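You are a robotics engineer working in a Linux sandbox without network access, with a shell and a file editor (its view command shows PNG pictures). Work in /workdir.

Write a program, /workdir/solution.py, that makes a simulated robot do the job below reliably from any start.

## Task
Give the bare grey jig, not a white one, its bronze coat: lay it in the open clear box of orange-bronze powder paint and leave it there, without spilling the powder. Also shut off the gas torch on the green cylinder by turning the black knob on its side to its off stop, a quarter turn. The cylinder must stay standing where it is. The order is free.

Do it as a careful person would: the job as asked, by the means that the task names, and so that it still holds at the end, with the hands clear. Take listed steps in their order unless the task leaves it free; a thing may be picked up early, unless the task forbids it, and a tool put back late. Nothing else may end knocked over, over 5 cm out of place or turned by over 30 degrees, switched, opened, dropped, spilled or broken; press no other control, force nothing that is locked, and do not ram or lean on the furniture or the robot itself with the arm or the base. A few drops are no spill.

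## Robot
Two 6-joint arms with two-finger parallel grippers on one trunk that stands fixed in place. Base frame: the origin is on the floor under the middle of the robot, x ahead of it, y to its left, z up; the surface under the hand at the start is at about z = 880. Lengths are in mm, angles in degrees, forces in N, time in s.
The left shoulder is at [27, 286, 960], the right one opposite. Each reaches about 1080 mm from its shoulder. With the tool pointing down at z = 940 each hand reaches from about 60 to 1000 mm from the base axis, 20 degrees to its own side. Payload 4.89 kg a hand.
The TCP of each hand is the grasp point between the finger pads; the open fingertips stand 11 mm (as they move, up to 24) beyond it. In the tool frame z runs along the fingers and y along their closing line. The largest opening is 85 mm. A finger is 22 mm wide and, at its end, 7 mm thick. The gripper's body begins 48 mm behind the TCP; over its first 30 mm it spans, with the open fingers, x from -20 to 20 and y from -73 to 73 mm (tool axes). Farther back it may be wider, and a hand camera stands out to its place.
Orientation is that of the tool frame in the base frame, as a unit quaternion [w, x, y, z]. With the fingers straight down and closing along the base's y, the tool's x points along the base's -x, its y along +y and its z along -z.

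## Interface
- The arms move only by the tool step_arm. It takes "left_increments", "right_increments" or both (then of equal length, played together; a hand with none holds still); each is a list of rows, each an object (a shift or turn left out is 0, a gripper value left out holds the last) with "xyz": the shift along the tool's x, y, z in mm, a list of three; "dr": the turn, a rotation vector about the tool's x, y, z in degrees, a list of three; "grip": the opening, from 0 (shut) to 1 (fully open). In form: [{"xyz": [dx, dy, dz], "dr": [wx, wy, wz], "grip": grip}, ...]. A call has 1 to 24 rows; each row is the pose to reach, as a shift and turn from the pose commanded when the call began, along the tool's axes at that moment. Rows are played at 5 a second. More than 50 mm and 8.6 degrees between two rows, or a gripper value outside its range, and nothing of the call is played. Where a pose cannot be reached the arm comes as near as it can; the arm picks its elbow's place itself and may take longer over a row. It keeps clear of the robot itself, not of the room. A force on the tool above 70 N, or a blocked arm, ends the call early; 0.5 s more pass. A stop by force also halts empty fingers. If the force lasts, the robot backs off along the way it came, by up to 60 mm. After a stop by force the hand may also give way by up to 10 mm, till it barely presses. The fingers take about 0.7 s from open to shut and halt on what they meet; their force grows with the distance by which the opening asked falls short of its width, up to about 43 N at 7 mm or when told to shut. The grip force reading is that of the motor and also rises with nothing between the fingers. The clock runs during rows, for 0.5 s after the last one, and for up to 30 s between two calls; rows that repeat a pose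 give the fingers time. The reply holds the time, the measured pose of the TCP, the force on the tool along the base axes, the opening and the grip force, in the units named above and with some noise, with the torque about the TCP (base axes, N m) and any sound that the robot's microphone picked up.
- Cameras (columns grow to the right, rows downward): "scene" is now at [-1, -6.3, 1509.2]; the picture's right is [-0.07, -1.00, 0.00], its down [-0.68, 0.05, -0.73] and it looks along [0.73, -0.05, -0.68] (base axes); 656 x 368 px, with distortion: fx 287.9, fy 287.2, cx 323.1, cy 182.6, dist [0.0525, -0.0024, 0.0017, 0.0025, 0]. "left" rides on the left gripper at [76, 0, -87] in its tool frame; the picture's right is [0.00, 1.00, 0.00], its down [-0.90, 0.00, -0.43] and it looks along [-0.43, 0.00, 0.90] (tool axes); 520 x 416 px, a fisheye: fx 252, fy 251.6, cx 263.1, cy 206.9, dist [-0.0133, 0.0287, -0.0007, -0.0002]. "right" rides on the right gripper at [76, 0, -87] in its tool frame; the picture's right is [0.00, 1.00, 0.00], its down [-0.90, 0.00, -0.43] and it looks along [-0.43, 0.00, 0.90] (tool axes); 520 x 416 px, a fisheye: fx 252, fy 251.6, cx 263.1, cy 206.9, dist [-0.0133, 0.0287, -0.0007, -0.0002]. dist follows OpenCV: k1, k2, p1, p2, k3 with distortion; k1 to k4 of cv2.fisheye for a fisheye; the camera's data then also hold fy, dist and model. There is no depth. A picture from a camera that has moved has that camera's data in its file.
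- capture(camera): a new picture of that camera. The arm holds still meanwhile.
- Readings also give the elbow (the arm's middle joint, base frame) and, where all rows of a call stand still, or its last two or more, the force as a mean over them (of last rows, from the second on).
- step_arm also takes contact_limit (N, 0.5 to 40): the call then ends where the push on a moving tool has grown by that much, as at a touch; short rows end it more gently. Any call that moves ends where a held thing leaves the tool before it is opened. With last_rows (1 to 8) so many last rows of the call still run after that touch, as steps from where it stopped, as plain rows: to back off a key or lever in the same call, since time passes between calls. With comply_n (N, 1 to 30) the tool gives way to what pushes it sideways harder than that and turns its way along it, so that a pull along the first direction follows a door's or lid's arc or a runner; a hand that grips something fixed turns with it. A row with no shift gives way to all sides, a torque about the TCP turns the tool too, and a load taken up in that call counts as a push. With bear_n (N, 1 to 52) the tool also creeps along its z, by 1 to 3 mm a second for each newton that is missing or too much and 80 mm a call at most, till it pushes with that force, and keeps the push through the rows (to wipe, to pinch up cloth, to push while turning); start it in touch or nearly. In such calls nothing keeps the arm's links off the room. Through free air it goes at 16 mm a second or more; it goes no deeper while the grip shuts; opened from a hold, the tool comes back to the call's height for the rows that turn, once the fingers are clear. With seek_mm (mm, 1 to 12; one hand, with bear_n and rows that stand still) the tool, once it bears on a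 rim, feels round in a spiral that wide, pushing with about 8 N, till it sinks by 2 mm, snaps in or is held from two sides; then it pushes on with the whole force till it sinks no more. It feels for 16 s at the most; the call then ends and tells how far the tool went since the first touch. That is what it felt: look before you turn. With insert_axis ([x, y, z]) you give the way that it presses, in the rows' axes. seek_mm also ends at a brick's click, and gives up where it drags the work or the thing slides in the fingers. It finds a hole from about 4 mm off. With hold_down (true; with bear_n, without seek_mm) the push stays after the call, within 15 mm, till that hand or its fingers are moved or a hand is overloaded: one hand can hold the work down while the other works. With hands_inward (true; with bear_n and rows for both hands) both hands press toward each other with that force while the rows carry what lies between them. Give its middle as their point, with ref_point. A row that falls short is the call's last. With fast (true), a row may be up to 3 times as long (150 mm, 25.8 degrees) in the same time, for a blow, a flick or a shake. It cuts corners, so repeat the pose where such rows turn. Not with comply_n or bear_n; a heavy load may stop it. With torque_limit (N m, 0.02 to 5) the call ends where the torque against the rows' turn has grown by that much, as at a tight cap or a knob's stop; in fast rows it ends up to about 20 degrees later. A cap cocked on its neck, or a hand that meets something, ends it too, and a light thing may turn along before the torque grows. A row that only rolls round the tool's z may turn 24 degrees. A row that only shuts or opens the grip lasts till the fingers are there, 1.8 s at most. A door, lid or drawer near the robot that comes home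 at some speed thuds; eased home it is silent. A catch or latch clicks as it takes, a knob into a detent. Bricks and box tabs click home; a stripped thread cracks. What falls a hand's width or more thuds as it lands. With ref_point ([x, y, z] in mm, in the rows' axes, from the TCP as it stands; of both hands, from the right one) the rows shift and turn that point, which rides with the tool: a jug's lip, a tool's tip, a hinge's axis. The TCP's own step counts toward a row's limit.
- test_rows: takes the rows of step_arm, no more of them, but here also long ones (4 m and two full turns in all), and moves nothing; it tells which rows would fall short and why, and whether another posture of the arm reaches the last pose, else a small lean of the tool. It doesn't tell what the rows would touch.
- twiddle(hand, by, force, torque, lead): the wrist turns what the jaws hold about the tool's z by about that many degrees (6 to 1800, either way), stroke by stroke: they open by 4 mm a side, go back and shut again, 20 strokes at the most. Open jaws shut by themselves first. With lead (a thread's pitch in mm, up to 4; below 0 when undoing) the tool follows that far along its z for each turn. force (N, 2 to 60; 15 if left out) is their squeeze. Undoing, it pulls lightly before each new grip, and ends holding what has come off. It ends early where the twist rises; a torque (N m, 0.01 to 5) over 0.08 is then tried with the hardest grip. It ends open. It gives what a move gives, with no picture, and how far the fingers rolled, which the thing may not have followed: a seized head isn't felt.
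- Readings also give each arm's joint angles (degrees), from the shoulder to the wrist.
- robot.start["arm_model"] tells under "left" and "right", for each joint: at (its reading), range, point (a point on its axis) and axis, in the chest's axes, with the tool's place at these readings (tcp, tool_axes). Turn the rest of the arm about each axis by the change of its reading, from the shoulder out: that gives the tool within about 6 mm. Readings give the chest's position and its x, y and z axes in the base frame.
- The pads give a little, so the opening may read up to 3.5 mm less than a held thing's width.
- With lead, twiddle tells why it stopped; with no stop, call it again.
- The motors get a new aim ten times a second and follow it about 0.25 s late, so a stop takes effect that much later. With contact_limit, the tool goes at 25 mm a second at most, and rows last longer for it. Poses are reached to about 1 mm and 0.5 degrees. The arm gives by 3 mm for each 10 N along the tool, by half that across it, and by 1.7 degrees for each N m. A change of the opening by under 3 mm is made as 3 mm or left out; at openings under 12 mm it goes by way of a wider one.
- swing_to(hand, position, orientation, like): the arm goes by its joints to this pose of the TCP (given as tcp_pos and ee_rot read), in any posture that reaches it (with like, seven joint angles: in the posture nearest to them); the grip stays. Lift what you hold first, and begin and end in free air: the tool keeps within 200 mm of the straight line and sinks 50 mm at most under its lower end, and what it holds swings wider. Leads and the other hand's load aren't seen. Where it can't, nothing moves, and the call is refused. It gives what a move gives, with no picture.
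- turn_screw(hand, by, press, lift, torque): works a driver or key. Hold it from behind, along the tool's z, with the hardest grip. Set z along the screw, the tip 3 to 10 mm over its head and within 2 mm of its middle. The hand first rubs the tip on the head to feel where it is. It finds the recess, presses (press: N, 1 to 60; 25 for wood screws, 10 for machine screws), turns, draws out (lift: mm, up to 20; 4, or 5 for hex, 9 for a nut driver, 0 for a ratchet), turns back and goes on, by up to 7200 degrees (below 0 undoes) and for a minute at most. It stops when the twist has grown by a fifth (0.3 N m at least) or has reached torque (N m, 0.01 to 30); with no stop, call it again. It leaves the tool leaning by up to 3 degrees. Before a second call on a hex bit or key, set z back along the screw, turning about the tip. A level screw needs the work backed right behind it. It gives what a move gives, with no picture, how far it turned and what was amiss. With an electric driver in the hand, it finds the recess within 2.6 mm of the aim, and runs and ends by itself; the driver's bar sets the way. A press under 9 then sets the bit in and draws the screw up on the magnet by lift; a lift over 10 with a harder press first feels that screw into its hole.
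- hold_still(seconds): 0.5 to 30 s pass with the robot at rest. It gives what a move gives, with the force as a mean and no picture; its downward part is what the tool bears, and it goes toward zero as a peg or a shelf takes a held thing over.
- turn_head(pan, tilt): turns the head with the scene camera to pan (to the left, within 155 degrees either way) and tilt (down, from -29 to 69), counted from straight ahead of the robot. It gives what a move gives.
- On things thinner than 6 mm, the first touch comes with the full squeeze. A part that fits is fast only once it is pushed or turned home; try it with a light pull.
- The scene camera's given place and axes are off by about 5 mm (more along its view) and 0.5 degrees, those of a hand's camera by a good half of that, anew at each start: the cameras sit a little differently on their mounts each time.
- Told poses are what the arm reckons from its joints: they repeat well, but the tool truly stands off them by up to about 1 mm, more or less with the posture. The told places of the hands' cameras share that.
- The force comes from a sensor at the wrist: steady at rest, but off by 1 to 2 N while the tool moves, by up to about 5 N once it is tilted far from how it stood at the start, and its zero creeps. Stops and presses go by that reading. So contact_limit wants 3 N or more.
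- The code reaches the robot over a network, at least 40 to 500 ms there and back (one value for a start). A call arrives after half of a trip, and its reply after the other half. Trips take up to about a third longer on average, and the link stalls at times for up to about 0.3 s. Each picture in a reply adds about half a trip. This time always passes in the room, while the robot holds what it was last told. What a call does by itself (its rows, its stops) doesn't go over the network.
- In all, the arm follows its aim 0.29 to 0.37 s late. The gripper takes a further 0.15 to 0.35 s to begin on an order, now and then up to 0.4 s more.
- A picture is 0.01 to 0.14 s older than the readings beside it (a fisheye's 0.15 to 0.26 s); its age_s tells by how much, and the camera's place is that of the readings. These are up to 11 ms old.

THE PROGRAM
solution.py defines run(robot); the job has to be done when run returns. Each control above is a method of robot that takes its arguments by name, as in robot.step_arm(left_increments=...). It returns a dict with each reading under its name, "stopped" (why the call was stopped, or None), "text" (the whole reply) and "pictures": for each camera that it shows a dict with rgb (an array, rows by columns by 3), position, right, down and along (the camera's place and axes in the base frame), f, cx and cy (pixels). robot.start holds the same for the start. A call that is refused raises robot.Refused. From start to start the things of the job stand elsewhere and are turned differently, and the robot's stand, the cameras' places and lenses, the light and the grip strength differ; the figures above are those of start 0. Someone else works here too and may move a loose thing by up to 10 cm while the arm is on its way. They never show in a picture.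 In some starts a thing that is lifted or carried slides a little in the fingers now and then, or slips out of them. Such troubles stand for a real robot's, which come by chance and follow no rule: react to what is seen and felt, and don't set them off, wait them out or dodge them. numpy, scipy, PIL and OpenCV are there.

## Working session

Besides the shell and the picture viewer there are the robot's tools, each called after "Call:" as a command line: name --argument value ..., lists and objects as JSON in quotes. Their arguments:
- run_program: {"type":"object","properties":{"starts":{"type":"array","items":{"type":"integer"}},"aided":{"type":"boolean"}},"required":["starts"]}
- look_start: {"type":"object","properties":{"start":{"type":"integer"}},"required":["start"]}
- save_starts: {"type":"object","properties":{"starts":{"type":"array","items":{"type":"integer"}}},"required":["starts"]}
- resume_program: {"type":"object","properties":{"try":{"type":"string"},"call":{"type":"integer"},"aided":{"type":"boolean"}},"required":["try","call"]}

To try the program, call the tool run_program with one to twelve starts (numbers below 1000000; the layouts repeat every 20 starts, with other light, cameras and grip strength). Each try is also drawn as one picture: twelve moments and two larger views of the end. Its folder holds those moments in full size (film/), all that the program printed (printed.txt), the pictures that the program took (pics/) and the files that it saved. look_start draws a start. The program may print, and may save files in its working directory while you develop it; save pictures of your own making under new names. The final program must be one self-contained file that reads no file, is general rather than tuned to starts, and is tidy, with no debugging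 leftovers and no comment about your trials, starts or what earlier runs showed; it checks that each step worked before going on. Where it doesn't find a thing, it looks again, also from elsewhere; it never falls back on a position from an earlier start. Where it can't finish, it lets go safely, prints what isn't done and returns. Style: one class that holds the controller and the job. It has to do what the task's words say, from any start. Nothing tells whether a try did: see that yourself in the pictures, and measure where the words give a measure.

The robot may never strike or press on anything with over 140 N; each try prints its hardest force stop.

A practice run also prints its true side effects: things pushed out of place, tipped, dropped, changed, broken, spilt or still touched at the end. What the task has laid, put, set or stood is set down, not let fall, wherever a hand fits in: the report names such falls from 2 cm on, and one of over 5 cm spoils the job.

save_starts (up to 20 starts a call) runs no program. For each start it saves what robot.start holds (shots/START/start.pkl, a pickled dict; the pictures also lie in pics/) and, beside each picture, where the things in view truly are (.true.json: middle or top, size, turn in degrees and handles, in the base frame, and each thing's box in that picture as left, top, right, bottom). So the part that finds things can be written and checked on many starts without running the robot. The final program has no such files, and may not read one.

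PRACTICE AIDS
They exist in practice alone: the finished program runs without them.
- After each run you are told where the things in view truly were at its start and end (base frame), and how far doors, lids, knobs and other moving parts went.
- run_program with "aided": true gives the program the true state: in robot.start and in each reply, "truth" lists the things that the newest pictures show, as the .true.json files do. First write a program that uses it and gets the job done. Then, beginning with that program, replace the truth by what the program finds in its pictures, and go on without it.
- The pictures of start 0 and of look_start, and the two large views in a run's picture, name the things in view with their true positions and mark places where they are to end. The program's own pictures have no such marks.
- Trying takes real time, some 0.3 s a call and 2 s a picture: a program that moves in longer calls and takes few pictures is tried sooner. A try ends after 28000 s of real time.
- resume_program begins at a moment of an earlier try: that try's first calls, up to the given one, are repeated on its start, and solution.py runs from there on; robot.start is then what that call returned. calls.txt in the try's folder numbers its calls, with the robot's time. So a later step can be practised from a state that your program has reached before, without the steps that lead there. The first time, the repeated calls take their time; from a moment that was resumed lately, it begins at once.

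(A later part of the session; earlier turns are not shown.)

Call:
run_program --starts '[200,202,204,207,209,211,213,216,218,3014]'

```text
start 200: the program ran to its end; ended at 179 s after 87 calls; force stops 0; side effects: none; picture: runs/018_start200/film.png
truly, at the start (base frame, mm): bare jig middle [439.0, 129.0, 883.0], turned 63.0 degrees; bronze powder box middle [833.0, 0.0, 896.0], turned -81.0 degrees; gas valve knob middle [761.0, -132.0, 1076.0], turned to 90.0 degrees (shut 0.0, open 180.0); locking forceps middle [694.0, 142.0, 886.0], turned -76.0 degrees; forceps ring handle middle [706.0, 164.0, 885.0], turned to 0.0 degrees (shut 0.0, open 24.0); igniter button middle [762.0, -169.0, 1096.0], slid to -0.0 (shut 0.0, open 5.0)
truly, at the end (base frame, mm): bare jig middle [831.0, -2.0, 890.0], turned 104.0 degrees; bronze powder box middle [833.0, 0.0, 896.0], turned -81.0 degrees; gas valve knob middle [761.0, -132.0, 1076.0], turned to -0.0 degrees (shut 0.0, open 180.0); locking forceps middle [694.0, 142.0, 886.0], turned -76.0 degrees; forceps ring handle middle [706.0, 164.0, 885.0], turned to 0.0 degrees (shut 0.0, open 24.0); jig middle [732.0, 36.0, 889.0], turned -76.0 degrees; bead string middle [685.0, 435.0, 896.0], turned -89.0 degrees; bead string middle [685.0, 431.0, 888.0], turned -89.0 degrees; bead string middle [686.0, 444.0, 896.0], turned -89.0 degrees; powder box latch middle [823.0, 65.0, 891.0], turned to 115.0 degrees (shut 0.0, open 115.0); gas torch middle [770.0, -162.0, 1109.0], turned -75.0 degrees
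truly, parts that move: gas valve knob turns from 0 (shut) to 180 (open) degrees: 90 at the start, -0 to 90 on the way, -0 at the end; forceps ring handle turns from 0 (shut) to 24 (open) degrees: 0 at the start, 0 to 0 on the way, 0 at the end; igniter button slides from 0 (shut) to 5 (open) mm: -0 at the start, -0 to -0 on the way, -0 at the end; powder box latch turns from 0 (shut) to 115 (open) degrees: 115 at the start, 115 to 115 on the way, 115 at the end; powder box latch turns from 0 (shut) to 115 (open) degrees: 115 at the start, 115 to 115 on the way, 115 at the end; injector plunger slides from 0 (shut) to 125 (open) mm: -0 at the start, -0 to -0 on the way, -0 at the end; powder box latch turns from 0 (shut) to 115 (open) degrees: 115 at the start, 115 to 115 on the way, 115 at the end; powder box latch turns from 0 (shut) to 115 (open) degrees: -0 at the start, -0 to -0 on the way, -0 at the end
Done: shutting off the torch.
Done: laying the bare jig in the bronze powder.

start 202: the program ran to its end; ended at 192 s after 87 calls; force stops 0; side effects: none; picture: runs/018_start202/film.png
truly, at the start (base frame, mm): bare jig middle [476.0, 166.0, 888.0], turned -34.0 degrees; bronze powder box middle [809.0, 109.0, 896.0], turned 83.0 degrees; gas torch middle [769.0, -112.0, 1109.0], turned -75.0 degrees
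truly, at the end (base frame, mm): bare jig middle [812.0, 109.0, 892.0], turned -92.0 degrees; bronze powder box middle [809.0, 109.0, 896.0], turned 83.0 degrees; gas valve knob middle [761.0, -82.0, 1076.0], turned to -0.0 degrees (shut 0.0, open 180.0); locking forceps middle [694.0, 192.0, 886.0], turned -76.0 degrees; forceps ring handle middle [706.0, 213.0, 885.0], turned to 0.0 degrees (shut 0.0, open 24.0); jig middle [732.0, 86.0, 889.0], turned -76.0 degrees; gas torch middle [769.0, -112.0, 1109.0], turned -75.0 degrees; powder box latch middle [801.0, 43.0, 891.0], turned to 115.0 degrees (shut 0.0, open 115.0); powder box latch middle [817.0, 174.0, 891.0], turned to 115.0 degrees (shut 0.0, open 115.0); propane cylinder middle [767.0, -104.0, 963.0], turned -75.0 degrees; bronze powder box lid middle [665.0, -180.0, 881.0], turned -70.0 degrees
truly, parts that move: gas valve knob turns from 0 (shut) to 180 (open) degrees: 90 at the start, -0 to 90 on the way, -0 at the end; forceps ring handle turns from 0 (shut) to 24 (open) degrees: 0 at the start, 0 to 0 on the way, 0 at the end; igniter button slides from 0 (shut) to 5 (open) mm: -0 at the start, -0 to -0 on the way, -0 at the end; powder box latch turns from 0 (shut) to 115 (open) degrees: 115 at the start, -0 to 115 on the way, -0 at the end; powder box latch turns from 0 (shut) to 115 (open) degrees: 115 at the start, 115 to 115 on the way, 115 at the end; powder box latch turns from 0 (shut) to 115 (open) degrees: 115 at the start, 115 to 115 on the way, 115 at the end; injector plunger slides from 0 (shut) to 125 (open) mm: -0 at the start, -0 to -0 on the way, -0 at the end; powder box latch turns from 0 (shut) to 115 (open) degrees: -0 at the start, -0 to -0 on the way, -0 at the end
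Done: shutting off the torch.
Done: laying the bare jig in the bronze powder.

start 204: the program ran to its end; ended at 168 s after 87 calls; force stops 0; side effects: none; picture: runs/018_start204/film.png
truly, at the start (base frame, mm): bare jig middle [356.0, 37.0, 883.0], turned -104.0 degrees; bronze powder box middle [759.0, 201.0, 896.0], turned -4.0 degrees; gas valve knob middle [711.0, -32.0, 1076.0], turned to 90.0 degrees (shut 0.0, open 180.0); igniter button middle [712.0, -69.0, 1096.0], slid to -0.0 (shut 0.0, open 5.0); gas torch middle [719.0, -62.0, 1109.0], turned -75.0 degrees
truly, at the end (base frame, mm): bare jig middle [759.0, 203.0, 889.0], turned 176.0 degrees; bronze powder box middle [759.0, 201.0, 896.0], turned -4.0 degrees; gas valve knob middle [711.0, -32.0, 1076.0], turned to -0.0 degrees (shut 0.0, open 180.0); locking forceps middle [644.0, 242.0, 886.0], turned -76.0 degrees; jig middle [682.0, 136.0, 889.0], turned -76.0 degrees; forceps ring handle middle [656.0, 263.0, 885.0], turned to 0.0 degrees (shut 0.0, open 24.0); powder box latch middle [693.0, 206.0, 891.0], turned to 115.0 degrees (shut 0.0, open 115.0); gas torch middle [719.0, -62.0, 1109.0], turned -75.0 degrees; propane cylinder middle [717.0, -54.0, 963.0], turned -75.0 degrees; bronze powder box lid middle [615.0, -130.0, 881.0], turned -70.0 degrees; powder box latch middle [825.0, 196.0, 891.0], turned to 115.0 degrees (shut 0.0, open 115.0); powder box latch middle [820.0, 273.0, 902.0], turned to -0.0 degrees (shut 0.0, open 115.0)
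truly, parts that move: gas valve knob turns from 0 (shut) to 180 (open) degrees: 90 at the start, -0 to 90 on the way, -0 at the end; igniter button slides from 0 (shut) to 5 (open) mm: -0 at the start, -0 to -0 on the way, -0 at the end; forceps ring handle turns from 0 (shut) to 24 (open) degrees: 0 at the start, 0 to 0 on the way, 0 at the end; powder box latch turns from 0 (shut) to 115 (open) degrees: 115 at the start, 115 to 115 on the way, 115 at the end; powder box latch turns from 0 (shut) to 115 (open) degrees: 115 at the start, 115 to 115 on the way, 115 at the end; powder box latch turns from 0 (shut) to 115 (open) degrees: 115 at the start, 115 to 115 on the way, 115 at the end; injector plunger slides from 0 (shut) to 125 (open) mm: -0 at the start, -0 to -0 on the way, -0 at the end; powder box latch turns from 0 (shut) to 115 (open) degrees: -0 at the start, -0 to -0 on the way, -0 at the end
Done: shutting off the torch.
Done: laying the bare jig in the bronze powder.

start 207: the program ran to its end; ended at 199 s after 91 calls; force stops 0; side effects: none; picture: runs/018_start207/film.png
truly, at the start (base frame, mm): bare jig middle [460.0, -67.0, 883.0], turned 122.0 degrees; bronze powder box middle [802.0, 85.0, 896.0], turned -84.0 degrees; gas valve knob middle [761.0, -32.0, 1076.0], turned to 90.0 degrees (shut 0.0, open 180.0); locking forceps middle [694.0, 242.0, 886.0], turned -76.0 degrees; forceps ring handle middle [706.0, 263.0, 885.0], turned to 0.0 degrees (shut 0.0, open 24.0); gas torch middle [769.0, -62.0, 1109.0], turned -75.0 degrees
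truly, at the end (base frame, mm): bare jig middle [808.0, 82.0, 894.0], turned 107.0 degrees; bronze powder box middle [802.0, 85.0, 896.0], turned -84.0 degrees; gas valve knob middle [761.0, -31.0, 1076.0], turned to -0.0 degrees (shut 0.0, open 180.0); locking forceps middle [694.0, 242.0, 886.0], turned -76.0 degrees; forceps ring handle middle [706.0, 263.0, 885.0], turned to 0.0 degrees (shut 0.0, open 24.0); jig middle [732.0, 136.0, 889.0], turned -76.0 degrees; gas torch middle [770.0, -62.0, 1109.0], turned -75.0 degrees; powder box latch middle [795.0, 151.0, 891.0], turned to 115.0 degrees (shut 0.0, open 115.0); propane cylinder middle [767.0, -53.0, 963.0], turned -75.0 degrees; bronze powder box lid middle [665.0, -130.0, 881.0], turned -70.0 degrees; powder box latch middle [809.0, 20.0, 891.0], turned to 115.0 degrees (shut 0.0, open 115.0)
truly, parts that move: gas valve knob turns from 0 (shut) to 180 (open) degrees: 90 at the start, -0 to 90 on the way, -0 at the end; forceps ring handle turns from 0 (shut) to 24 (open) degrees: 0 at the start, 0 to 0 on the way, 0 at the end; igniter button slides from 0 (shut) to 5 (open) mm: -0 at the start, -0 to -0 on the way, -0 at the end; powder box latch turns from 0 (shut) to 115 (open) degrees: 115 at the start, 115 to 115 on the way, 115 at the end; powder box latch turns from 0 (shut) to 115 (open) degrees: 115 at the start, 115 to 115 on the way, 115 at the end; injector plunger slides from 0 (shut) to 125 (open) mm: -0 at the start, -0 to -0 on the way, -0 at the end; powder box latch turns from 0 (shut) to 115 (open) degrees: 115 at the start, 115 to 115 on the way, 115 at the end; powder box latch turns from 0 (shut) to 115 (open) degrees: -0 at the start, -0 to -0 on the way, -0 at the end
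Done: shutting off the torch.
Done: laying the bare jig in the bronze powder.

start 209: the program ran to its end; ended at 164 s after 88 calls; force stops 0; side effects: none; picture: runs/018_start209/film.png
truly, at the start (base frame, mm): bare jig middle [501.0, -59.0, 883.0], turned -55.0 degrees; bronze powder box middle [652.0, 58.0, 896.0], turned -158.0 degrees; gas valve knob middle [811.0, -32.0, 1076.0], turned to 90.0 degrees (shut 0.0, open 180.0); locking forceps middle [744.0, 242.0, 886.0], turned -76.0 degrees; gas torch middle [819.0, -62.0, 1109.0], turned -75.0 degrees; forceps ring handle middle [756.0, 263.0, 885.0], turned to 0.0 degrees (shut 0.0, open 24.0)
truly, at the end (base frame, mm): bare jig middle [645.0, 53.0, 894.0], turned 21.0 degrees; bronze powder box middle [652.0, 58.0, 896.0], turned -158.0 degrees; gas valve knob middle [811.0, -31.0, 1076.0], turned to 0.1 degrees (shut 0.0, open 180.0); powder box latch middle [591.0, 33.0, 891.0], turned to 115.0 degrees (shut 0.0, open 115.0); powder box latch middle [714.0, 82.0, 891.0], turned to 115.0 degrees (shut 0.0, open 115.0); locking forceps middle [744.0, 242.0, 886.0], turned -76.0 degrees; forceps ring handle middle [756.0, 263.0, 885.0], turned to 0.0 degrees (shut 0.0, open 24.0); jig middle [782.0, 136.0, 889.0], turned -76.0 degrees; gas torch middle [819.0, -62.0, 1109.0], turned -75.0 degrees; bronze powder box lid middle [715.0, -130.0, 881.0], turned -70.0 degrees; propane cylinder middle [817.0, -54.0, 963.0], turned -75.0 degrees
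truly, parts that move: gas valve knob turns from 0 (shut) to 180 (open) degrees: 90 at the start, -0 to 90 on the way, 0.1 at the end; forceps ring handle turns from 0 (shut) to 24 (open) degrees: 0 at the start, 0 to 0 on the way, 0 at the end; igniter button slides from 0 (shut) to 5 (open) mm: -0 at the start, -0 to -0 on the way, -0 at the end; powder box latch turns from 0 (shut) to 115 (open) degrees: 115 at the start, 115 to 115 on the way, 115 at the end; injector plunger slides from 0 (shut) to 125 (open) mm: -0 at the start, -0 to -0 on the way, -0 at the end; powder box latch turns from 0 (shut) to 115 (open) degrees: 115 at the start, 115 to 115 on the way, 115 at the end; powder box latch turns from 0 (shut) to 115 (open) degrees: 115 at the start, 115 to 115 on the way, 115 at the end
Done: shutting off the torch.
Done: laying the bare jig in the bronze powder.

start 211: the program ran to its end; ended at 156 s after 87 calls; force stops 0; side effects: none; picture: runs/018_start211/film.png
truly, at the start (base frame, mm): bare jig middle [504.0, 88.0, 888.0], turned 9.0 degrees; bronze powder box middle [548.0, -10.0, 896.0], turned -166.0 degrees; gas valve knob middle [711.0, -132.0, 1076.0], turned to 90.0 degrees (shut 0.0, open 180.0); igniter button middle [712.0, -169.0, 1096.0], slid to -0.0 (shut 0.0, open 5.0); gas torch middle [719.0, -162.0, 1109.0], turned -75.0 degrees; powder box latch middle [484.0, -26.0, 891.0], turned to 115.0 degrees (shut 0.0, open 115.0); propane cylinder middle [717.0, -154.0, 963.0], turned -75.0 degrees; bronze powder box lid middle [615.0, -230.0, 881.0], turned -70.0 degrees
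truly, at the end (base frame, mm): bare jig middle [547.0, -7.0, 893.0], turned 15.0 degrees; bronze powder box middle [548.0, -10.0, 896.0], turned -166.0 degrees; gas valve knob middle [711.0, -132.0, 1076.0], turned to -0.0 degrees (shut 0.0, open 180.0); powder box latch middle [484.0, -26.0, 891.0], turned to 115.0 degrees (shut 0.0, open 115.0); locking forceps middle [644.0, 142.0, 886.0], turned -76.0 degrees; forceps ring handle middle [656.0, 164.0, 885.0], turned to 0.0 degrees (shut 0.0, open 24.0); powder box latch middle [612.0, 6.0, 891.0], turned to 115.0 degrees (shut 0.0, open 115.0); jig middle [682.0, 36.0, 889.0], turned -76.0 degrees; bead string middle [635.0, 435.0, 896.0], turned -89.0 degrees; bead string middle [635.0, 431.0, 888.0], turned -89.0 degrees; bead string middle [636.0, 444.0, 896.0], turned -89.0 degrees; bead string middle [637.0, 440.0, 888.0], turned -89.0 degrees; gas torch middle [719.0, -162.0, 1109.0], turned -75.0 degrees; bead string middle [637.0, 449.0, 888.0], turned -89.0 degrees; igniter button middle [712.0, -169.0, 1096.0], slid to -0.0 (shut 0.0, open 5.0); pearl white powder box lid middle [816.0, 223.0, 903.0], turned -86.0 degrees
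truly, parts that move: gas valve knob turns from 0 (shut) to 180 (open) degrees: 90 at the start, -0 to 90 on the way, -0 at the end; igniter button slides from 0 (shut) to 5 (open) mm: -0 at the start, -0 to -0 on the way, -0 at the end; powder box latch turns from 0 (shut) to 115 (open) degrees: 115 at the start, 115 to 115 on the way, 115 at the end; forceps ring handle turns from 0 (shut) to 24 (open) degrees: 0 at the start, 0 to 0 on the way, 0 at the end; injector plunger slides from 0 (shut) to 125 (open) mm: -0 at the start, -0 to -0 on the way, -0 at the end; powder box latch turns from 0 (shut) to 115 (open) degrees: 115 at the start, 115 to 115 on the way, 115 at the end; powder box latch turns from 0 (shut) to 115 (open) degrees: 115 at the start, 115 to 115 on the way, 115 at the end
Done: shutting off the torch.
Done: laying the bare jig in the bronze powder.

start 213: the program ran to its end; ended at 161 s after 87 calls; force stops 0; side effects: none; picture: runs/018_start213/film.png
truly, at the start (base frame, mm): bare jig middle [563.0, -222.0, 888.0], turned -55.0 degrees; bronze powder box middle [822.0, 49.0, 896.0], turned -100.0 degrees; gas valve knob middle [761.0, -132.0, 1076.0], turned to 90.0 degrees (shut 0.0, open 180.0); igniter button middle [762.0, -169.0, 1096.0], slid to -0.0 (shut 0.0, open 5.0); gas torch middle [769.0, -162.0, 1109.0], turned -75.0 degrees
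truly, at the end (base frame, mm): bare jig middle [820.0, 51.0, 892.0], turned -102.0 degrees; bronze powder box middle [822.0, 49.0, 896.0], turned -100.0 degrees; gas valve knob middle [761.0, -131.0, 1076.0], turned to -0.0 degrees (shut 0.0, open 180.0); locking forceps middle [694.0, 142.0, 886.0], turned -76.0 degrees; forceps ring handle middle [706.0, 164.0, 885.0], turned to 0.0 degrees (shut 0.0, open 24.0); jig middle [732.0, 36.0, 889.0], turned -76.0 degrees; bead string middle [685.0, 435.0, 896.0], turned -89.0 degrees; bead string middle [685.0, 431.0, 888.0], turned -89.0 degrees; bead string middle [686.0, 444.0, 896.0], turned -89.0 degrees; powder box latch middle [834.0, 114.0, 891.0], turned to 115.0 degrees (shut 0.0, open 115.0); gas torch middle [770.0, -162.0, 1109.0], turned -75.0 degrees; igniter button middle [762.0, -169.0, 1096.0], slid to -0.0 (shut 0.0, open 5.0); powder box latch middle [810.0, -16.0, 891.0], turned to 115.0 degrees (shut 0.0, open 115.0)
truly, parts that move: gas valve knob turns from 0 (shut) to 180 (open) degrees: 90 at the start, -0 to 90 on the way, -0 at the end; igniter button slides from 0 (shut) to 5 (open) mm: -0 at the start, -0 to -0 on the way, -0 at the end; forceps ring handle turns from 0 (shut) to 24 (open) degrees: 0 at the start, 0 to 0 on the way, 0 at the end; powder box latch turns from 0 (shut) to 115 (open) degrees: 115 at the start, 115 to 115 on the way, 115 at the end; powder box latch turns from 0 (shut) to 115 (open) degrees: 115 at the start, 115 to 115 on the way, 115 at the end; powder box latch turns from 0 (shut) to 115 (open) degrees: 115 at the start, 115 to 115 on the way, 115 at the end; injector plunger slides from 0 (shut) to 125 (open) mm: -0 at the start, -0 to -0 on the way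, -0 at the end; powder box latch turns from 0 (shut) to 115 (open) degrees: -0 at the start, -0 to -0 on the way, -0 at the end
Done: shutting off the torch.
Done: laying the bare jig in the bronze powder.

start 216: the program ran to its end; ended at 158 s after 87 calls; force stops 0; side effects: none; picture: runs/018_start216/film.png
truly, at the start (base frame, mm): bare jig middle [603.0, 342.0, 888.0], turned 105.0 degrees; bronze powder box middle [834.0, 79.0, 896.0], turned -98.0 degrees; gas valve knob middle [761.0, -32.0, 1076.0], turned to 90.0 degrees (shut 0.0, open 180.0); gas torch middle [769.0, -62.0, 1109.0], turned -75.0 degrees; bronze powder box lid middle [665.0, -130.0, 881.0], turned -70.0 degrees; propane cylinder middle [766.0, -54.0, 963.0], turned -75.0 degrees; teaspoon middle [635.0, -320.0, 887.0], turned -82.0 degrees; jig middle [682.0, -300.0, 887.0], turned -85.0 degrees
truly, at the end (base frame, mm): bare jig middle [833.0, 81.0, 893.0], turned 84.0 degrees; bronze powder box middle [834.0, 79.0, 896.0], turned -98.0 degrees; gas valve knob middle [761.0, -32.0, 1076.0], turned to 0.1 degrees (shut 0.0, open 180.0); locking forceps middle [694.0, 242.0, 886.0], turned -76.0 degrees; forceps ring handle middle [706.0, 263.0, 885.0], turned to 0.0 degrees (shut 0.0, open 24.0); jig middle [732.0, 136.0, 889.0], turned -76.0 degrees; gas torch middle [770.0, -62.0, 1109.0], turned -75.0 degrees; igniter button middle [762.0, -69.0, 1096.0], slid to -0.0 (shut 0.0, open 5.0); propane cylinder middle [767.0, -54.0, 963.0], turned -75.0 degrees; bronze powder box lid middle [665.0, -130.0, 881.0], turned -70.0 degrees; powder box latch middle [843.0, 144.0, 891.0], turned to 115.0 degrees (shut 0.0, open 115.0)
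truly, parts that move: gas valve knob turns from 0 (shut) to 180 (open) degrees: 90 at the start, -0 to 90 on the way, 0.1 at the end; forceps ring handle turns from 0 (shut) to 24 (open) degrees: 0 at the start, 0 to 0 on the way, 0 at the end; igniter button slides from 0 (shut) to 5 (open) mm: -0 at the start, -0 to -0 on the way, -0 at the end; powder box latch turns from 0 (shut) to 115 (open) degrees: 115 at the start, 115 to 115 on the way, 115 at the end; powder box latch turns from 0 (shut) to 115 (open) degrees: 115 at the start, 115 to 115 on the way, 115 at the end; injector plunger slides from 0 (shut) to 125 (open) mm: -0 at the start, -0 to -0 on the way, -0 at the end; powder box latch turns from 0 (shut) to 115 (open) degrees: 115 at the start, -0 to 115 on the way, 115 at the end; powder box latch turns from 0 (shut) to 115 (open) degrees: -0 at the start, -0 to -0 on the way, -0 at the end
Done: shutting off the torch.
Done: laying the bare jig in the bronze powder.

start 218: the program ran to its end; ended at 186 s after 87 calls; force stops 0; side effects: none; picture: runs/018_start218/film.png
truly, at the start (base frame, mm): bare jig middle [538.0, -5.0, 883.0], turned 94.0 degrees; bronze powder box middle [852.0, 20.0, 896.0], turned -91.0 degrees; gas valve knob middle [761.0, -82.0, 1076.0], turned to 90.0 degrees (shut 0.0, open 180.0); gas torch middle [769.0, -112.0, 1109.0], turned -75.0 degrees; bronze powder box lid middle [665.0, -180.0, 881.0], turned -70.0 degrees; propane cylinder middle [766.0, -104.0, 963.0], turned -75.0 degrees; teaspoon middle [635.0, -370.0, 887.0], turned -82.0 degrees
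truly, at the end (base frame, mm): bare jig middle [854.0, 15.0, 896.0], turned 99.0 degrees; bronze powder box middle [852.0, 20.0, 896.0], turned -91.0 degrees; gas valve knob middle [761.0, -82.0, 1076.0], turned to 0.0 degrees (shut 0.0, open 180.0); locking forceps middle [694.0, 192.0, 886.0], turned -76.0 degrees; forceps ring handle middle [706.0, 213.0, 885.0], turned to 0.0 degrees (shut 0.0, open 24.0); jig middle [732.0, 86.0, 889.0], turned -76.0 degrees; gas torch middle [769.0, -112.0, 1109.0], turned -75.0 degrees; igniter button middle [762.0, -119.0, 1096.0], slid to -0.0 (shut 0.0, open 5.0); propane cylinder middle [767.0, -104.0, 963.0], turned -75.0 degrees
truly, parts that move: gas valve knob turns from 0 (shut) to 180 (open) degrees: 90 at the start, -0 to 90 on the way, 0 at the end; forceps ring handle turns from 0 (shut) to 24 (open) degrees: 0 at the start, 0 to 0 on the way, 0 at the end; igniter button slides from 0 (shut) to 5 (open) mm: -0 at the start, -0 to -0 on the way, -0 at the end; powder box latch turns from 0 (shut) to 115 (open) degrees: 115 at the start, 115 to 115 on the way, 115 at the end; powder box latch turns from 0 (shut) to 115 (open) degrees: 115 at the start, 115 to 115 on the way, 115 at the end; injector plunger slides from 0 (shut) to 125 (open) mm: -0 at the start, -0 to -0 on the way, -0 at the end; powder box latch turns from 0 (shut) to 115 (open) degrees: 115 at the start, -0 to 115 on the way, 115 at the end; powder box latch turns from 0 (shut) to 115 (open) degrees: -0 at the start, -0 to -0 on the way, -0 at the end
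Done: shutting off the torch.
Done: laying the bare jig in the bronze powder.

start 3014: the program ran to its end; ended at 215 s after 116 calls; force stops 0; side effects: none; picture: runs/018_start3014/film.png
truly, at the start (base frame, mm): bronze powder box middle [839.0, 109.0, 896.0], turned -180.0 degrees; gas valve knob middle [761.0, -32.0, 1076.0], turned to 90.0 degrees (shut 0.0, open 180.0)
truly, at the end (base frame, mm): bare jig middle [837.0, 107.0, 890.0], turned -179.0 degrees; bronze powder box middle [839.0, 109.0, 896.0], turned -180.0 degrees; gas valve knob middle [761.0, -32.0, 1076.0], turned to -0.0 degrees (shut 0.0, open 180.0); locking forceps middle [694.0, 242.0, 886.0], turned -76.0 degrees; forceps ring handle middle [706.0, 263.0, 885.0], turned to 0.0 degrees (shut 0.0, open 24.0); jig middle [732.0, 136.0, 889.0], turned -76.0 degrees; gas torch middle [769.0, -62.0, 1109.0], turned -75.0 degrees; powder box latch middle [773.0, 109.0, 891.0], turned to 115.0 degrees (shut 0.0, open 115.0); propane cylinder middle [767.0, -54.0, 963.0], turned -75.0 degrees; bronze powder box lid middle [665.0, -130.0, 881.0], turned -70.0 degrees
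truly, parts that move: gas valve knob turns from 0 (shut) to 180 (open) degrees: 90 at the start, -0 to 90 on the way, -0 at the end; forceps ring handle turns from 0 (shut) to 24 (open) degrees: 0 at the start, 0 to 0 on the way, 0 at the end; igniter button slides from 0 (shut) to 5 (open) mm: -0 at the start, -0 to -0 on the way, -0 at the end; powder box latch turns from 0 (shut) to 115 (open) degrees: 115 at the start, -0 to 115 on the way, 115 at the end; powder box latch turns from 0 (shut) to 115 (open) degrees: 115 at the start, 115 to 115 on the way, 115 at the end; powder box latch turns from 0 (shut) to 115 (open) degrees: 115 at the start, 115 to 115 on the way, 115 at the end; injector plunger slides from 0 (shut) to 125 (open) mm: -0 at the start, -0 to -0 on the way, -0 at the end; powder box latch turns from 0 (shut) to 115 (open) degrees: -0 at the start, -0 to -0 on the way, -0 at the end
Done: shutting off the torch.
The jig slipped out of the fingers; looking for it.
Done: laying the bare jig in the bronze powder.
```

```bash
cd /workdir; cat dev/mk.sh; wc -l src/*.py; awk 'length>120 {print FILENAME": "FNR": "length}' src/p*.py
```

```text
cd /workdir/src; if [ "$1" = final ]; then cat p[0-7]*.py > ../solution.py; else cat p[0-7]*.py dbg.py > ../solution.py; fi; cd ..; python -c "import ast;ast.parse(open('solution.py').read())"; wc -l solution.py
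   72 src/dbg.py
  165 src/p0_head.py
  159 src/p1_ctl.py
   71 src/p2_views.py
   78 src/p3_torch.py
   80 src/p4_box.py
   89 src/p5_jig.py
  124 src/p6_knob.py
  199 src/p7_coat.py
 1037 total
src/p1_ctl.py: 100: 121
src/p5_jig.py: 34: 121
src/p5_jig.py: 62: 123
src/p5_jig.py: 85: 127
src/p6_knob.py: 55: 125
```

```bash
cd /workdir; cat src/p0*.py src/p1*.py src/p2*.py
```

```text
"""Shuts off the gas torch and lays the bare jig in the bronze powder, with the left hand.

Lengths are in mm and angles in degrees. Places are in the base frame unless said otherwise.
"""
from types import SimpleNamespace

import cv2
import numpy as np
from scipy.ndimage import map_coordinates, maximum_filter
from scipy.optimize import least_squares
from scipy.signal import detrend
from scipy.spatial.transform import Rotation

UP = np.array([0.0, 0.0, 1.0])

# The table's rough height, and the corners of the part of it that is searched for the jig.
TABLE = 880.0
WORK_AREA = np.array([[280.0, -380.0], [760.0, 480.0]])

# The robot: its left arm's first axis, resting places for its hands, and the left hand's turns with fingers down.
ARM_AXIS = np.array([60.0, 420.0, 0.0])
PARKING = {'left': np.array([300.0, 520.0, 1280.0]), 'right': np.array([300.0, -520.0, 1280.0])}
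HOME = np.array([450.0, 150.0, 1100.0])
YAW_RANGE = (-155.0, 115.0)

# The gripper and its camera, in the tool frame.
FULL_OPENING = 85.0
TIP_REACH = 24.0
CAMERA_PLACE = np.array([76.3, 0.0, -86.6])
CAMERA_AXES = np.array([[0.0, 1.0, 0.0], [-0.9024, 0.0, -0.431], [-0.431, 0.0, 0.9024]])

# The torch, from the foot of the cylinder, with x toward the knob. The hand turns freely beyond KEEP_OFF.
KNOB = np.array([22.5, 0.0, 196.0])
FLAME = np.linspace([-34.0, -12.0, 293.0], [-46.0, -17.0, 310.0], 12)
CYLINDER_RADIUS = 50.0
KEEP_OFF = 175.0

# The powder box: half sizes of the powder's top, and heights over the table.
POWDER_HALF = np.array([46.0, 34.0])
POWDER_HEIGHT = 16.0
RIM_HEIGHT = 32.0

# The jig: the height of its head's widest section over the table, and its reach and middle from there.
JIG_HEIGHT = 5.0
JIG_REACH = 58.0
JIG_MIDDLE = -17.0


def about_z(angle):
    return Rotation.from_euler('z', angle, degrees=True).as_matrix()


def heading(angle):
    return about_z(angle)[:, 0]


def bearing(vector):
    return float(np.degrees(np.arctan2(vector[1], vector[0])))


def wrap(angle, period=360.0):
    return (angle + period / 2) % period - period / 2


def at_height(point, z):
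    return np.array([point[0], point[1], z], float)


def gap(a, b):
    """Level distance between two places."""
    return float(np.hypot(a[0] - b[0], a[1] - b[1]))


def downward(yaw=0.0, pitch=0.0):
    """Tool axes with the fingers down, then raised by pitch toward the heading yaw."""
    tilt = Rotation.from_euler('y', -pitch, degrees=True).as_matrix()
    return about_z(yaw) @ tilt @ np.diag([-1.0, 1.0, -1.0])


def reach_at(z):
    """How far from the arm's first axis the hand gets with its fingers straight down."""
    return 860 - max(z - 990, 0) / 2


def hanging(place, yaw):
    """The pose with the fingers down at a place. Beyond the reach they lean outward, about their tips."""
    lean = np.clip((gap(place, ARM_AXIS) - reach_at(place[2])) / 4.5, 0, 25)
    axes = Rotation.from_rotvec(lean * heading(bearing(place - ARM_AXIS) - 90), degrees=True).as_matrix()
    axes = axes @ downward(yaw)
    return place - TIP_REACH * (axes[:, 2] + UP), axes


def level(yaw, roll=0.0):
    """Tool axes with the fingers level along the heading yaw and the camera on top."""
    return downward(yaw, 90) @ about_z(180 + roll)


def lattice(*ranges):
    """All combinations of the given values, along the last axis."""
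    return np.stack(np.meshgrid(*ranges, indexing='ij'), -1).astype(float)


def lathe(profile, centre=(0, 0, 0), axis=2):
    """Points on a round body, from its (radius, place along the axis) pairs."""
    turn = np.linspace(0, 2 * np.pi, 24, endpoint=False)
    rings = [np.c_[r * np.cos(turn), r * np.sin(turn), np.full(len(turn), h)] for r, h in profile]
    return np.roll(np.vstack(rings), axis - 2, axis=1) + centre


def project(view, points):
    """Picture coordinates (column, row) of points."""
    x, y, z = np.moveaxis((points - view.position) @ view.axes.T, -1, 0)
    if view.fisheye:
        radius = np.hypot(x, y) + 1e-9
        angle = np.arctan2(radius, z)
        scale = angle * np.polyval([*view.dist[::-1], 1], angle * angle) / radius
        x, y = x * scale, y * scale
    else:
        k1, k2, p1, p2, k3 = view.dist
        x, y = np.clip([x, y] / np.maximum(z, 1.0), -2, 2)
        r2 = x * x + y * y
        scale = np.polyval([k3, k2, k1, 1], r2)
        x, y = (x * scale + 2 * p1 * x * y + p2 * (r2 + 2 * x * x),
                y * scale + 2 * p2 * x * y + p1 * (r2 + 2 * y * y))
    return np.stack([x, y], -1) * view.focal + view.centre


def sample(image, pixels):
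    return map_coordinates(image, [pixels[..., 1], pixels[..., 0]], order=1, mode='nearest')


def edge_contrast(image, pixels, normals, reach):
    """Near 1 where the log picture gets brighter along the normals, near 0 where it is even."""
    return np.tanh((sample(image, pixels + reach * normals) - sample(image, pixels - reach * normals)) / 0.4)


def find_edges(image, pixels, normals, reach):
    """The steepest rise in brightness along each normal, and whether it is a clear one."""
    steps = np.arange(-reach - 1, reach + 1.01, 0.25)
    profile = sample(image, pixels[:, None] + steps[:, None] * normals[:, None])
    rise, steps = profile[:, 8:] - profile[:, :-8], steps[4:-4]
    weight = np.maximum(rise - 0.6 * rise.max(1, keepdims=True), 0)
    weight *= abs(steps - steps[rise.argmax(1), None]) < 1.6
    offset = (weight * steps).sum(1) / (weight.sum(1) + 1e-9)
    return pixels + offset[:, None] * normals, rise.max(1) > 10


def silhouette(view, parts):
    """Mask of the convex parts in a view, with points on their rims and the normals there."""
    mask = np.zeros(view.rgb.shape[:2], np.uint8)
    points, normals = [], []
    for part in parts:
        pixels = project(view, part).astype(np.float32)
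        hull = cv2.convexHull(pixels, returnPoints=False).ravel()
        cv2.fillConvexPoly(mask, np.round(pixels[hull] * 16).astype(np.int32), 1, shift=4)
        loop = np.r_[hull, hull[0]]
        sides = np.diff(pixels[loop], axis=0)
        lengths = np.linalg.norm(sides, axis=1) + 1e-9
        run = np.r_[0, np.cumsum(lengths)]
        stops = np.arange(0, run[-1], 2.0)
        points.append(np.column_stack([np.interp(stops, run, axis) for axis in part[loop].T]))
        normals.append((sides[:, ::-1] * [1, -1] / lengths[:, None])[np.searchsorted(run, stops, 'right') - 1])
    return mask, np.vstack(points), np.vstack(normals)


class Job:
    """The controller, the perception and the steps of the job. A step that fails raises RuntimeError."""

    def __init__(self, robot):
        self.robot = robot
        self.readings = dict(robot.start)
        self.table = TABLE
        self.mounts = []
        self.cylinder = None
        self.torch = None
        self.side_view = None
        self.held = None

    def run(self):
        for task, step in (('shutting off the torch', self.shut_off_torch),
                           ('laying the bare jig in the bronze powder', self.coat_jig)):
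            try:
                step()
                print(f'Done: {task}.')
            except (RuntimeError, self.robot.Refused) as error:
                print(f'Not done: {task}: {error}')
            try:
                self.withdraw()
            except (RuntimeError, self.robot.Refused) as error:
                print(f'The hand could not be taken clear, so the job ends here: {error}')
                return

    # ---- Moving ----

    def call(self, control, **arguments):
        reply = getattr(self.robot, control)(**arguments)
        self.readings.update(reply)
        return reply

    def pose(self, hand='left'):
        """The TCP's place and the tool's axes."""
        w, x, y, z = self.readings[f'{hand}_ee_rot']
        return np.array(self.readings[f'{hand}_tcp_pos'], float), Rotation.from_quat([x, y, z, w]).as_matrix()

    def yaw(self):
        return wrap(bearing(self.pose()[1][:, 1]) - 90)

    def opening(self):
        return self.readings['left_gripper_width']

    def set_opening(self, opening):
        self.call('step_arm', left_increments=[{'grip': opening / FULL_OPENING}])

    def follow(self, way, step=40.0, hand='left', **limits):
        """Goes through (place, axes) pairs in straight legs. Returns why it was stopped, or None."""
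        way = list(way)
        for _ in range(20):
            start, start_axes = place, axes = self.pose(hand)
            rows = []
            while way and len(rows) < 22:
                goal, goal_axes = way[0]
                turn = Rotation.from_matrix(axes.T @ goal_axes).as_rotvec(degrees=True)
                count = int(max(np.linalg.norm(goal - place) / step, np.linalg.norm(turn) / 7.5)) + 1
                place = place + (goal - place) / count
                axes = axes @ Rotation.from_rotvec(turn / count, degrees=True).as_matrix()
                rows.append({'xyz': (start_axes.T @ (place - start)).tolist(),
                             'dr': Rotation.from_matrix(start_axes.T @ axes).as_rotvec(degrees=True).tolist()})
                if count == 1:
                    way.pop(0)
            stopped = self.call('step_arm', **{f'{hand}_increments': rows + rows[-1:]}, **limits)['stopped']
            if stopped or not way:
                return stopped
        return 'it makes no headway'

    def move(self, *way, hand='left', slack=6.0, **options):
        """Follows a way through free air and checks that the hand arrived, to within the slack."""
        stopped = self.follow(way, hand=hand, **options)
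        if stopped:
            raise RuntimeError(f'the arm was stopped ({stopped})')
        if np.linalg.norm(self.pose(hand)[0] - way[-1][0]) > slack:
            raise RuntimeError('the arm fell short of its aim')

    def move_to_height(self, z, **options):
        place, axes = self.pose()
        self.move((at_height(place, z), axes), **options)

    def tips_at(self, height):
        """The TCP's z at which the nearly shut fingers, pointing down, end that high over the table."""
        return self.table + TIP_REACH + height

    def feel_down(self, height, force):
        """Lowers the fingertips to that height or to a touch; returns the height that they reached."""
        place, axes = self.pose()
        self.follow([(at_height(place, self.tips_at(height)), axes)], step=4, contact_limit=force)
        return self.pose()[0][2] - self.tips_at(0)

    def kept_off(self, place):
        """The nearest place at which the hand can turn freely beside the cylinder."""
        if self.cylinder is None or gap(place, self.cylinder) >= KEEP_OFF:
            return place
        return at_height(self.cylinder + KEEP_OFF * heading(bearing(place - self.cylinder)), place[2])

    def detour(self, start, goal):
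        """The corners of a way from start to goal that passes the cylinder on the robot's side."""
        if self.cylinder is None or all(gap(place, self.cylinder) > KEEP_OFF - 10 for place in np.linspace(start, goal)):
            return [goal]
        side = (bearing(start - self.cylinder) % 360 + bearing(goal - self.cylinder) % 360) / 2
        corner = at_height(self.cylinder + KEEP_OFF * heading(side), (start[2] + goal[2]) / 2)
        return self.detour(start, corner) + self.detour(corner, goal)

    def travel(self, goal, yaw, **options):
        """Takes the downward hand to a pose. It turns, and crosses the table, well off the cylinder."""
        start, start_yaw = self.pose()[0], self.yaw()
        if gap(start, goal) < 50 and abs(yaw - start_yaw) < 20:
            return self.move(hanging(goal, yaw), **options)
        floor = min(max(start[2], goal[2]), self.table + 80)
        over_start, over_goal = (at_height(place, max(place[2], floor)) for place in (start, goal))
        first = self.kept_off(over_start)
        corners = self.detour(first, self.kept_off(over_goal))
        corners.insert(0, (first + corners[0]) / 2)
        yaws = [start_yaw, *np.linspace(start_yaw, yaw, len(corners) + 1), yaw, yaw]
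        self.move(*map(hanging, [over_start, first, *corners, over_goal, goal], yaws), **options)

    def clearance(self, place, yaw):
        """The room between the cylinder and the downward hand with its camera."""
        if self.cylinder is None:
            return np.inf
        axes = downward(yaw)
        bulges = (((0, 0, 0), 48), ((0, 58, 0), 22), ((0, -58, 0), 22), ((76, 0, 0), 35))
        return min(gap(place + axes @ centre, self.cylinder) - radius for centre, radius in bulges) - CYLINDER_RADIUS

    def swing(self, place, axes, posture):
        x, y, z, w = Rotation.from_matrix(axes).as_quat()
        reply = self.call('swing_to', hand='left', position=place.tolist(), orientation=[w, x, y, z], like=posture)
        if reply['stopped']:
            raise RuntimeError(f"the arm was stopped ({reply['stopped']})")

    def look(self, camera='left'):
        self.call('hold_still', seconds=0.5)
        picture = self.robot.capture(camera=camera)['pictures'][camera]
        return self.make_view(picture, None if camera == 'scene' else self.opening())

    def head_views(self):
        """Yields pictures of the table from the head in several directions, with both arms out of the way."""
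        self.move((PARKING['right'], downward()), hand='right')
        for pan, tilt in ((0, 45), (-25, 38), (25, 38)):
            self.travel(PARKING['left'], 0)
            self.call('turn_head', pan=pan, tilt=tilt)
            view = self.look('scene')
            self.travel(HOME, 0)
            yield view

    def withdraw(self):
        """Lets go safely and takes the hand up and clear, fingers down."""
        if self.held:
            self.set_jig_down()
        place, axes = self.pose()
        if axes[2, 2] > -0.2:
            self.leave_knob()
        elif axes[2, 2] > -0.8:
            self.move((self.kept_off(place), axes))
        self.travel(HOME, 0)
        self.set_opening(FULL_OPENING)

    # ---- Pictures ----

    def make_view(self, picture, opening=None):
        """A picture with its camera model and the pixels that show the room; opening is the hand's."""
        view = SimpleNamespace(
            rgb=picture['rgb'].astype(np.float32), position=np.array(picture['position'], float),
            axes=np.array([picture['right'], picture['down'], picture['along']], float),
            focal=np.array([picture['f'], picture['fy']]), centre=np.array([picture['cx'], picture['cy']]),
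            dist=picture['dist'], fisheye=picture['model'] == 'fisheye')
        view.log = np.log(view.rgb + 8)
        rows, columns = np.indices(view.rgb.shape[:2])
        view.seen = np.zeros(rows.shape, np.float32)
        view.seen[2:-2, 2:-2] = 1
        if opening is not None:
            mounted = SimpleNamespace(**{**vars(view), 'position': CAMERA_PLACE, 'axes': CAMERA_AXES})
            if opening > FULL_OPENING - 2:
                self.measure_mount(mounted)
            view.told_position = view.position
            self.apply_mount(view)
            mounted.position = CAMERA_PLACE + self.mount_offset()
            view.seen[silhouette(mounted, self.gripper_parts(opening))[0] > 0] = 0
            view.seen[np.hypot(columns - view.centre[0], rows - view.centre[1]) > view.focal[0]] = 0
        return view

    @staticmethod
    def gripper_parts(opening):
        """Convex hulls of the gripper's body and fingers, in the tool frame."""
        tip = 14 if opening > FULL_OPENING - 5 else TIP_REACH + 2
        half = opening / 2
        parts = [lattice([-39, 39], [-40, 40], [-75, -66]).reshape(-1, 3)]
        pad = lattice([-13, 13], [half - 2, half + 15], [tip - 45, tip]).reshape(-1, 3)
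        link = np.vstack([lattice([-21, 21], [half - 2, half + 31], [tip - 60, tip - 40]).reshape(-1, 3),
                          lattice([-21, 21], [5, 60], [-80]).reshape(-1, 3)])
        return parts + [part * [1, side, 1] for part in (pad, link) for side in (-1, 1)]

    def measure_mount(self, view):
        """Measures how far the hand camera sits off its told place, from the edges of the open pads."""
        half = FULL_OPENING / 2
        edges = (((10.9, half + 0.8, 10.9), (10.9, half + 5, 10.9), (1, 0, 1), 8),
                 ((7, half, 11), (-7, half, 11), (0, -1, 0), 14),
                 ((-11, half, 5), (-11, half, -23), (0, -1, 0), 24))
        points, normals = [], []
        for start, end, outward, count in edges:
            for mirror in ([1, 1, 1], [1, -1, 1]):
                line = np.linspace(start, end, count) * mirror
                pixels = project(view, line)
                normal = np.gradient(pixels, axis=0)[:, ::-1] * [1, -1]
                side = ((project(view, line + np.multiply(outward, mirror)) - pixels) * normal).sum(1)
                points.append(line)
                normals.append(normal * (np.sign(side) / np.linalg.norm(normal, axis=1))[:, None])
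        points, normals = np.vstack(points), np.vstack(normals)
        grey = view.rgb.mean(2)
        offsets = lattice(*[np.arange(-8, 9)] * 3).reshape(-1, 3)
        scores = edge_contrast(np.log(grey + 8), project(view, points - offsets[:, None]), normals, 1.5).mean(1)
        offset = offsets[scores.argmax()]
        for reach in (2.5, 2.0, 1.5):
            found, clear = find_edges(grey, project(view, points - offset), normals, reach)

            def misfit(trial):
                return np.r_[((project(view, points - trial) - found) * normals).sum(1) * clear, trial / 20]
            offset = least_squares(misfit, offset, loss='soft_l1', f_scale=0.3).x
        self.mounts.append(np.r_[scores.max(), offset])

    def mount_offset(self):
        """The hand camera's offset in the tool frame, from the clearest measurements."""
        mounts = np.array(self.mounts)
        return np.median(mounts[mounts[:, 0] >= mounts[:, 0].max() - 0.08, 1:], axis=0)

    def apply_mount(self, view):
        view.position = view.told_position + view.axes.T @ CAMERA_AXES @ self.mount_offset()
```

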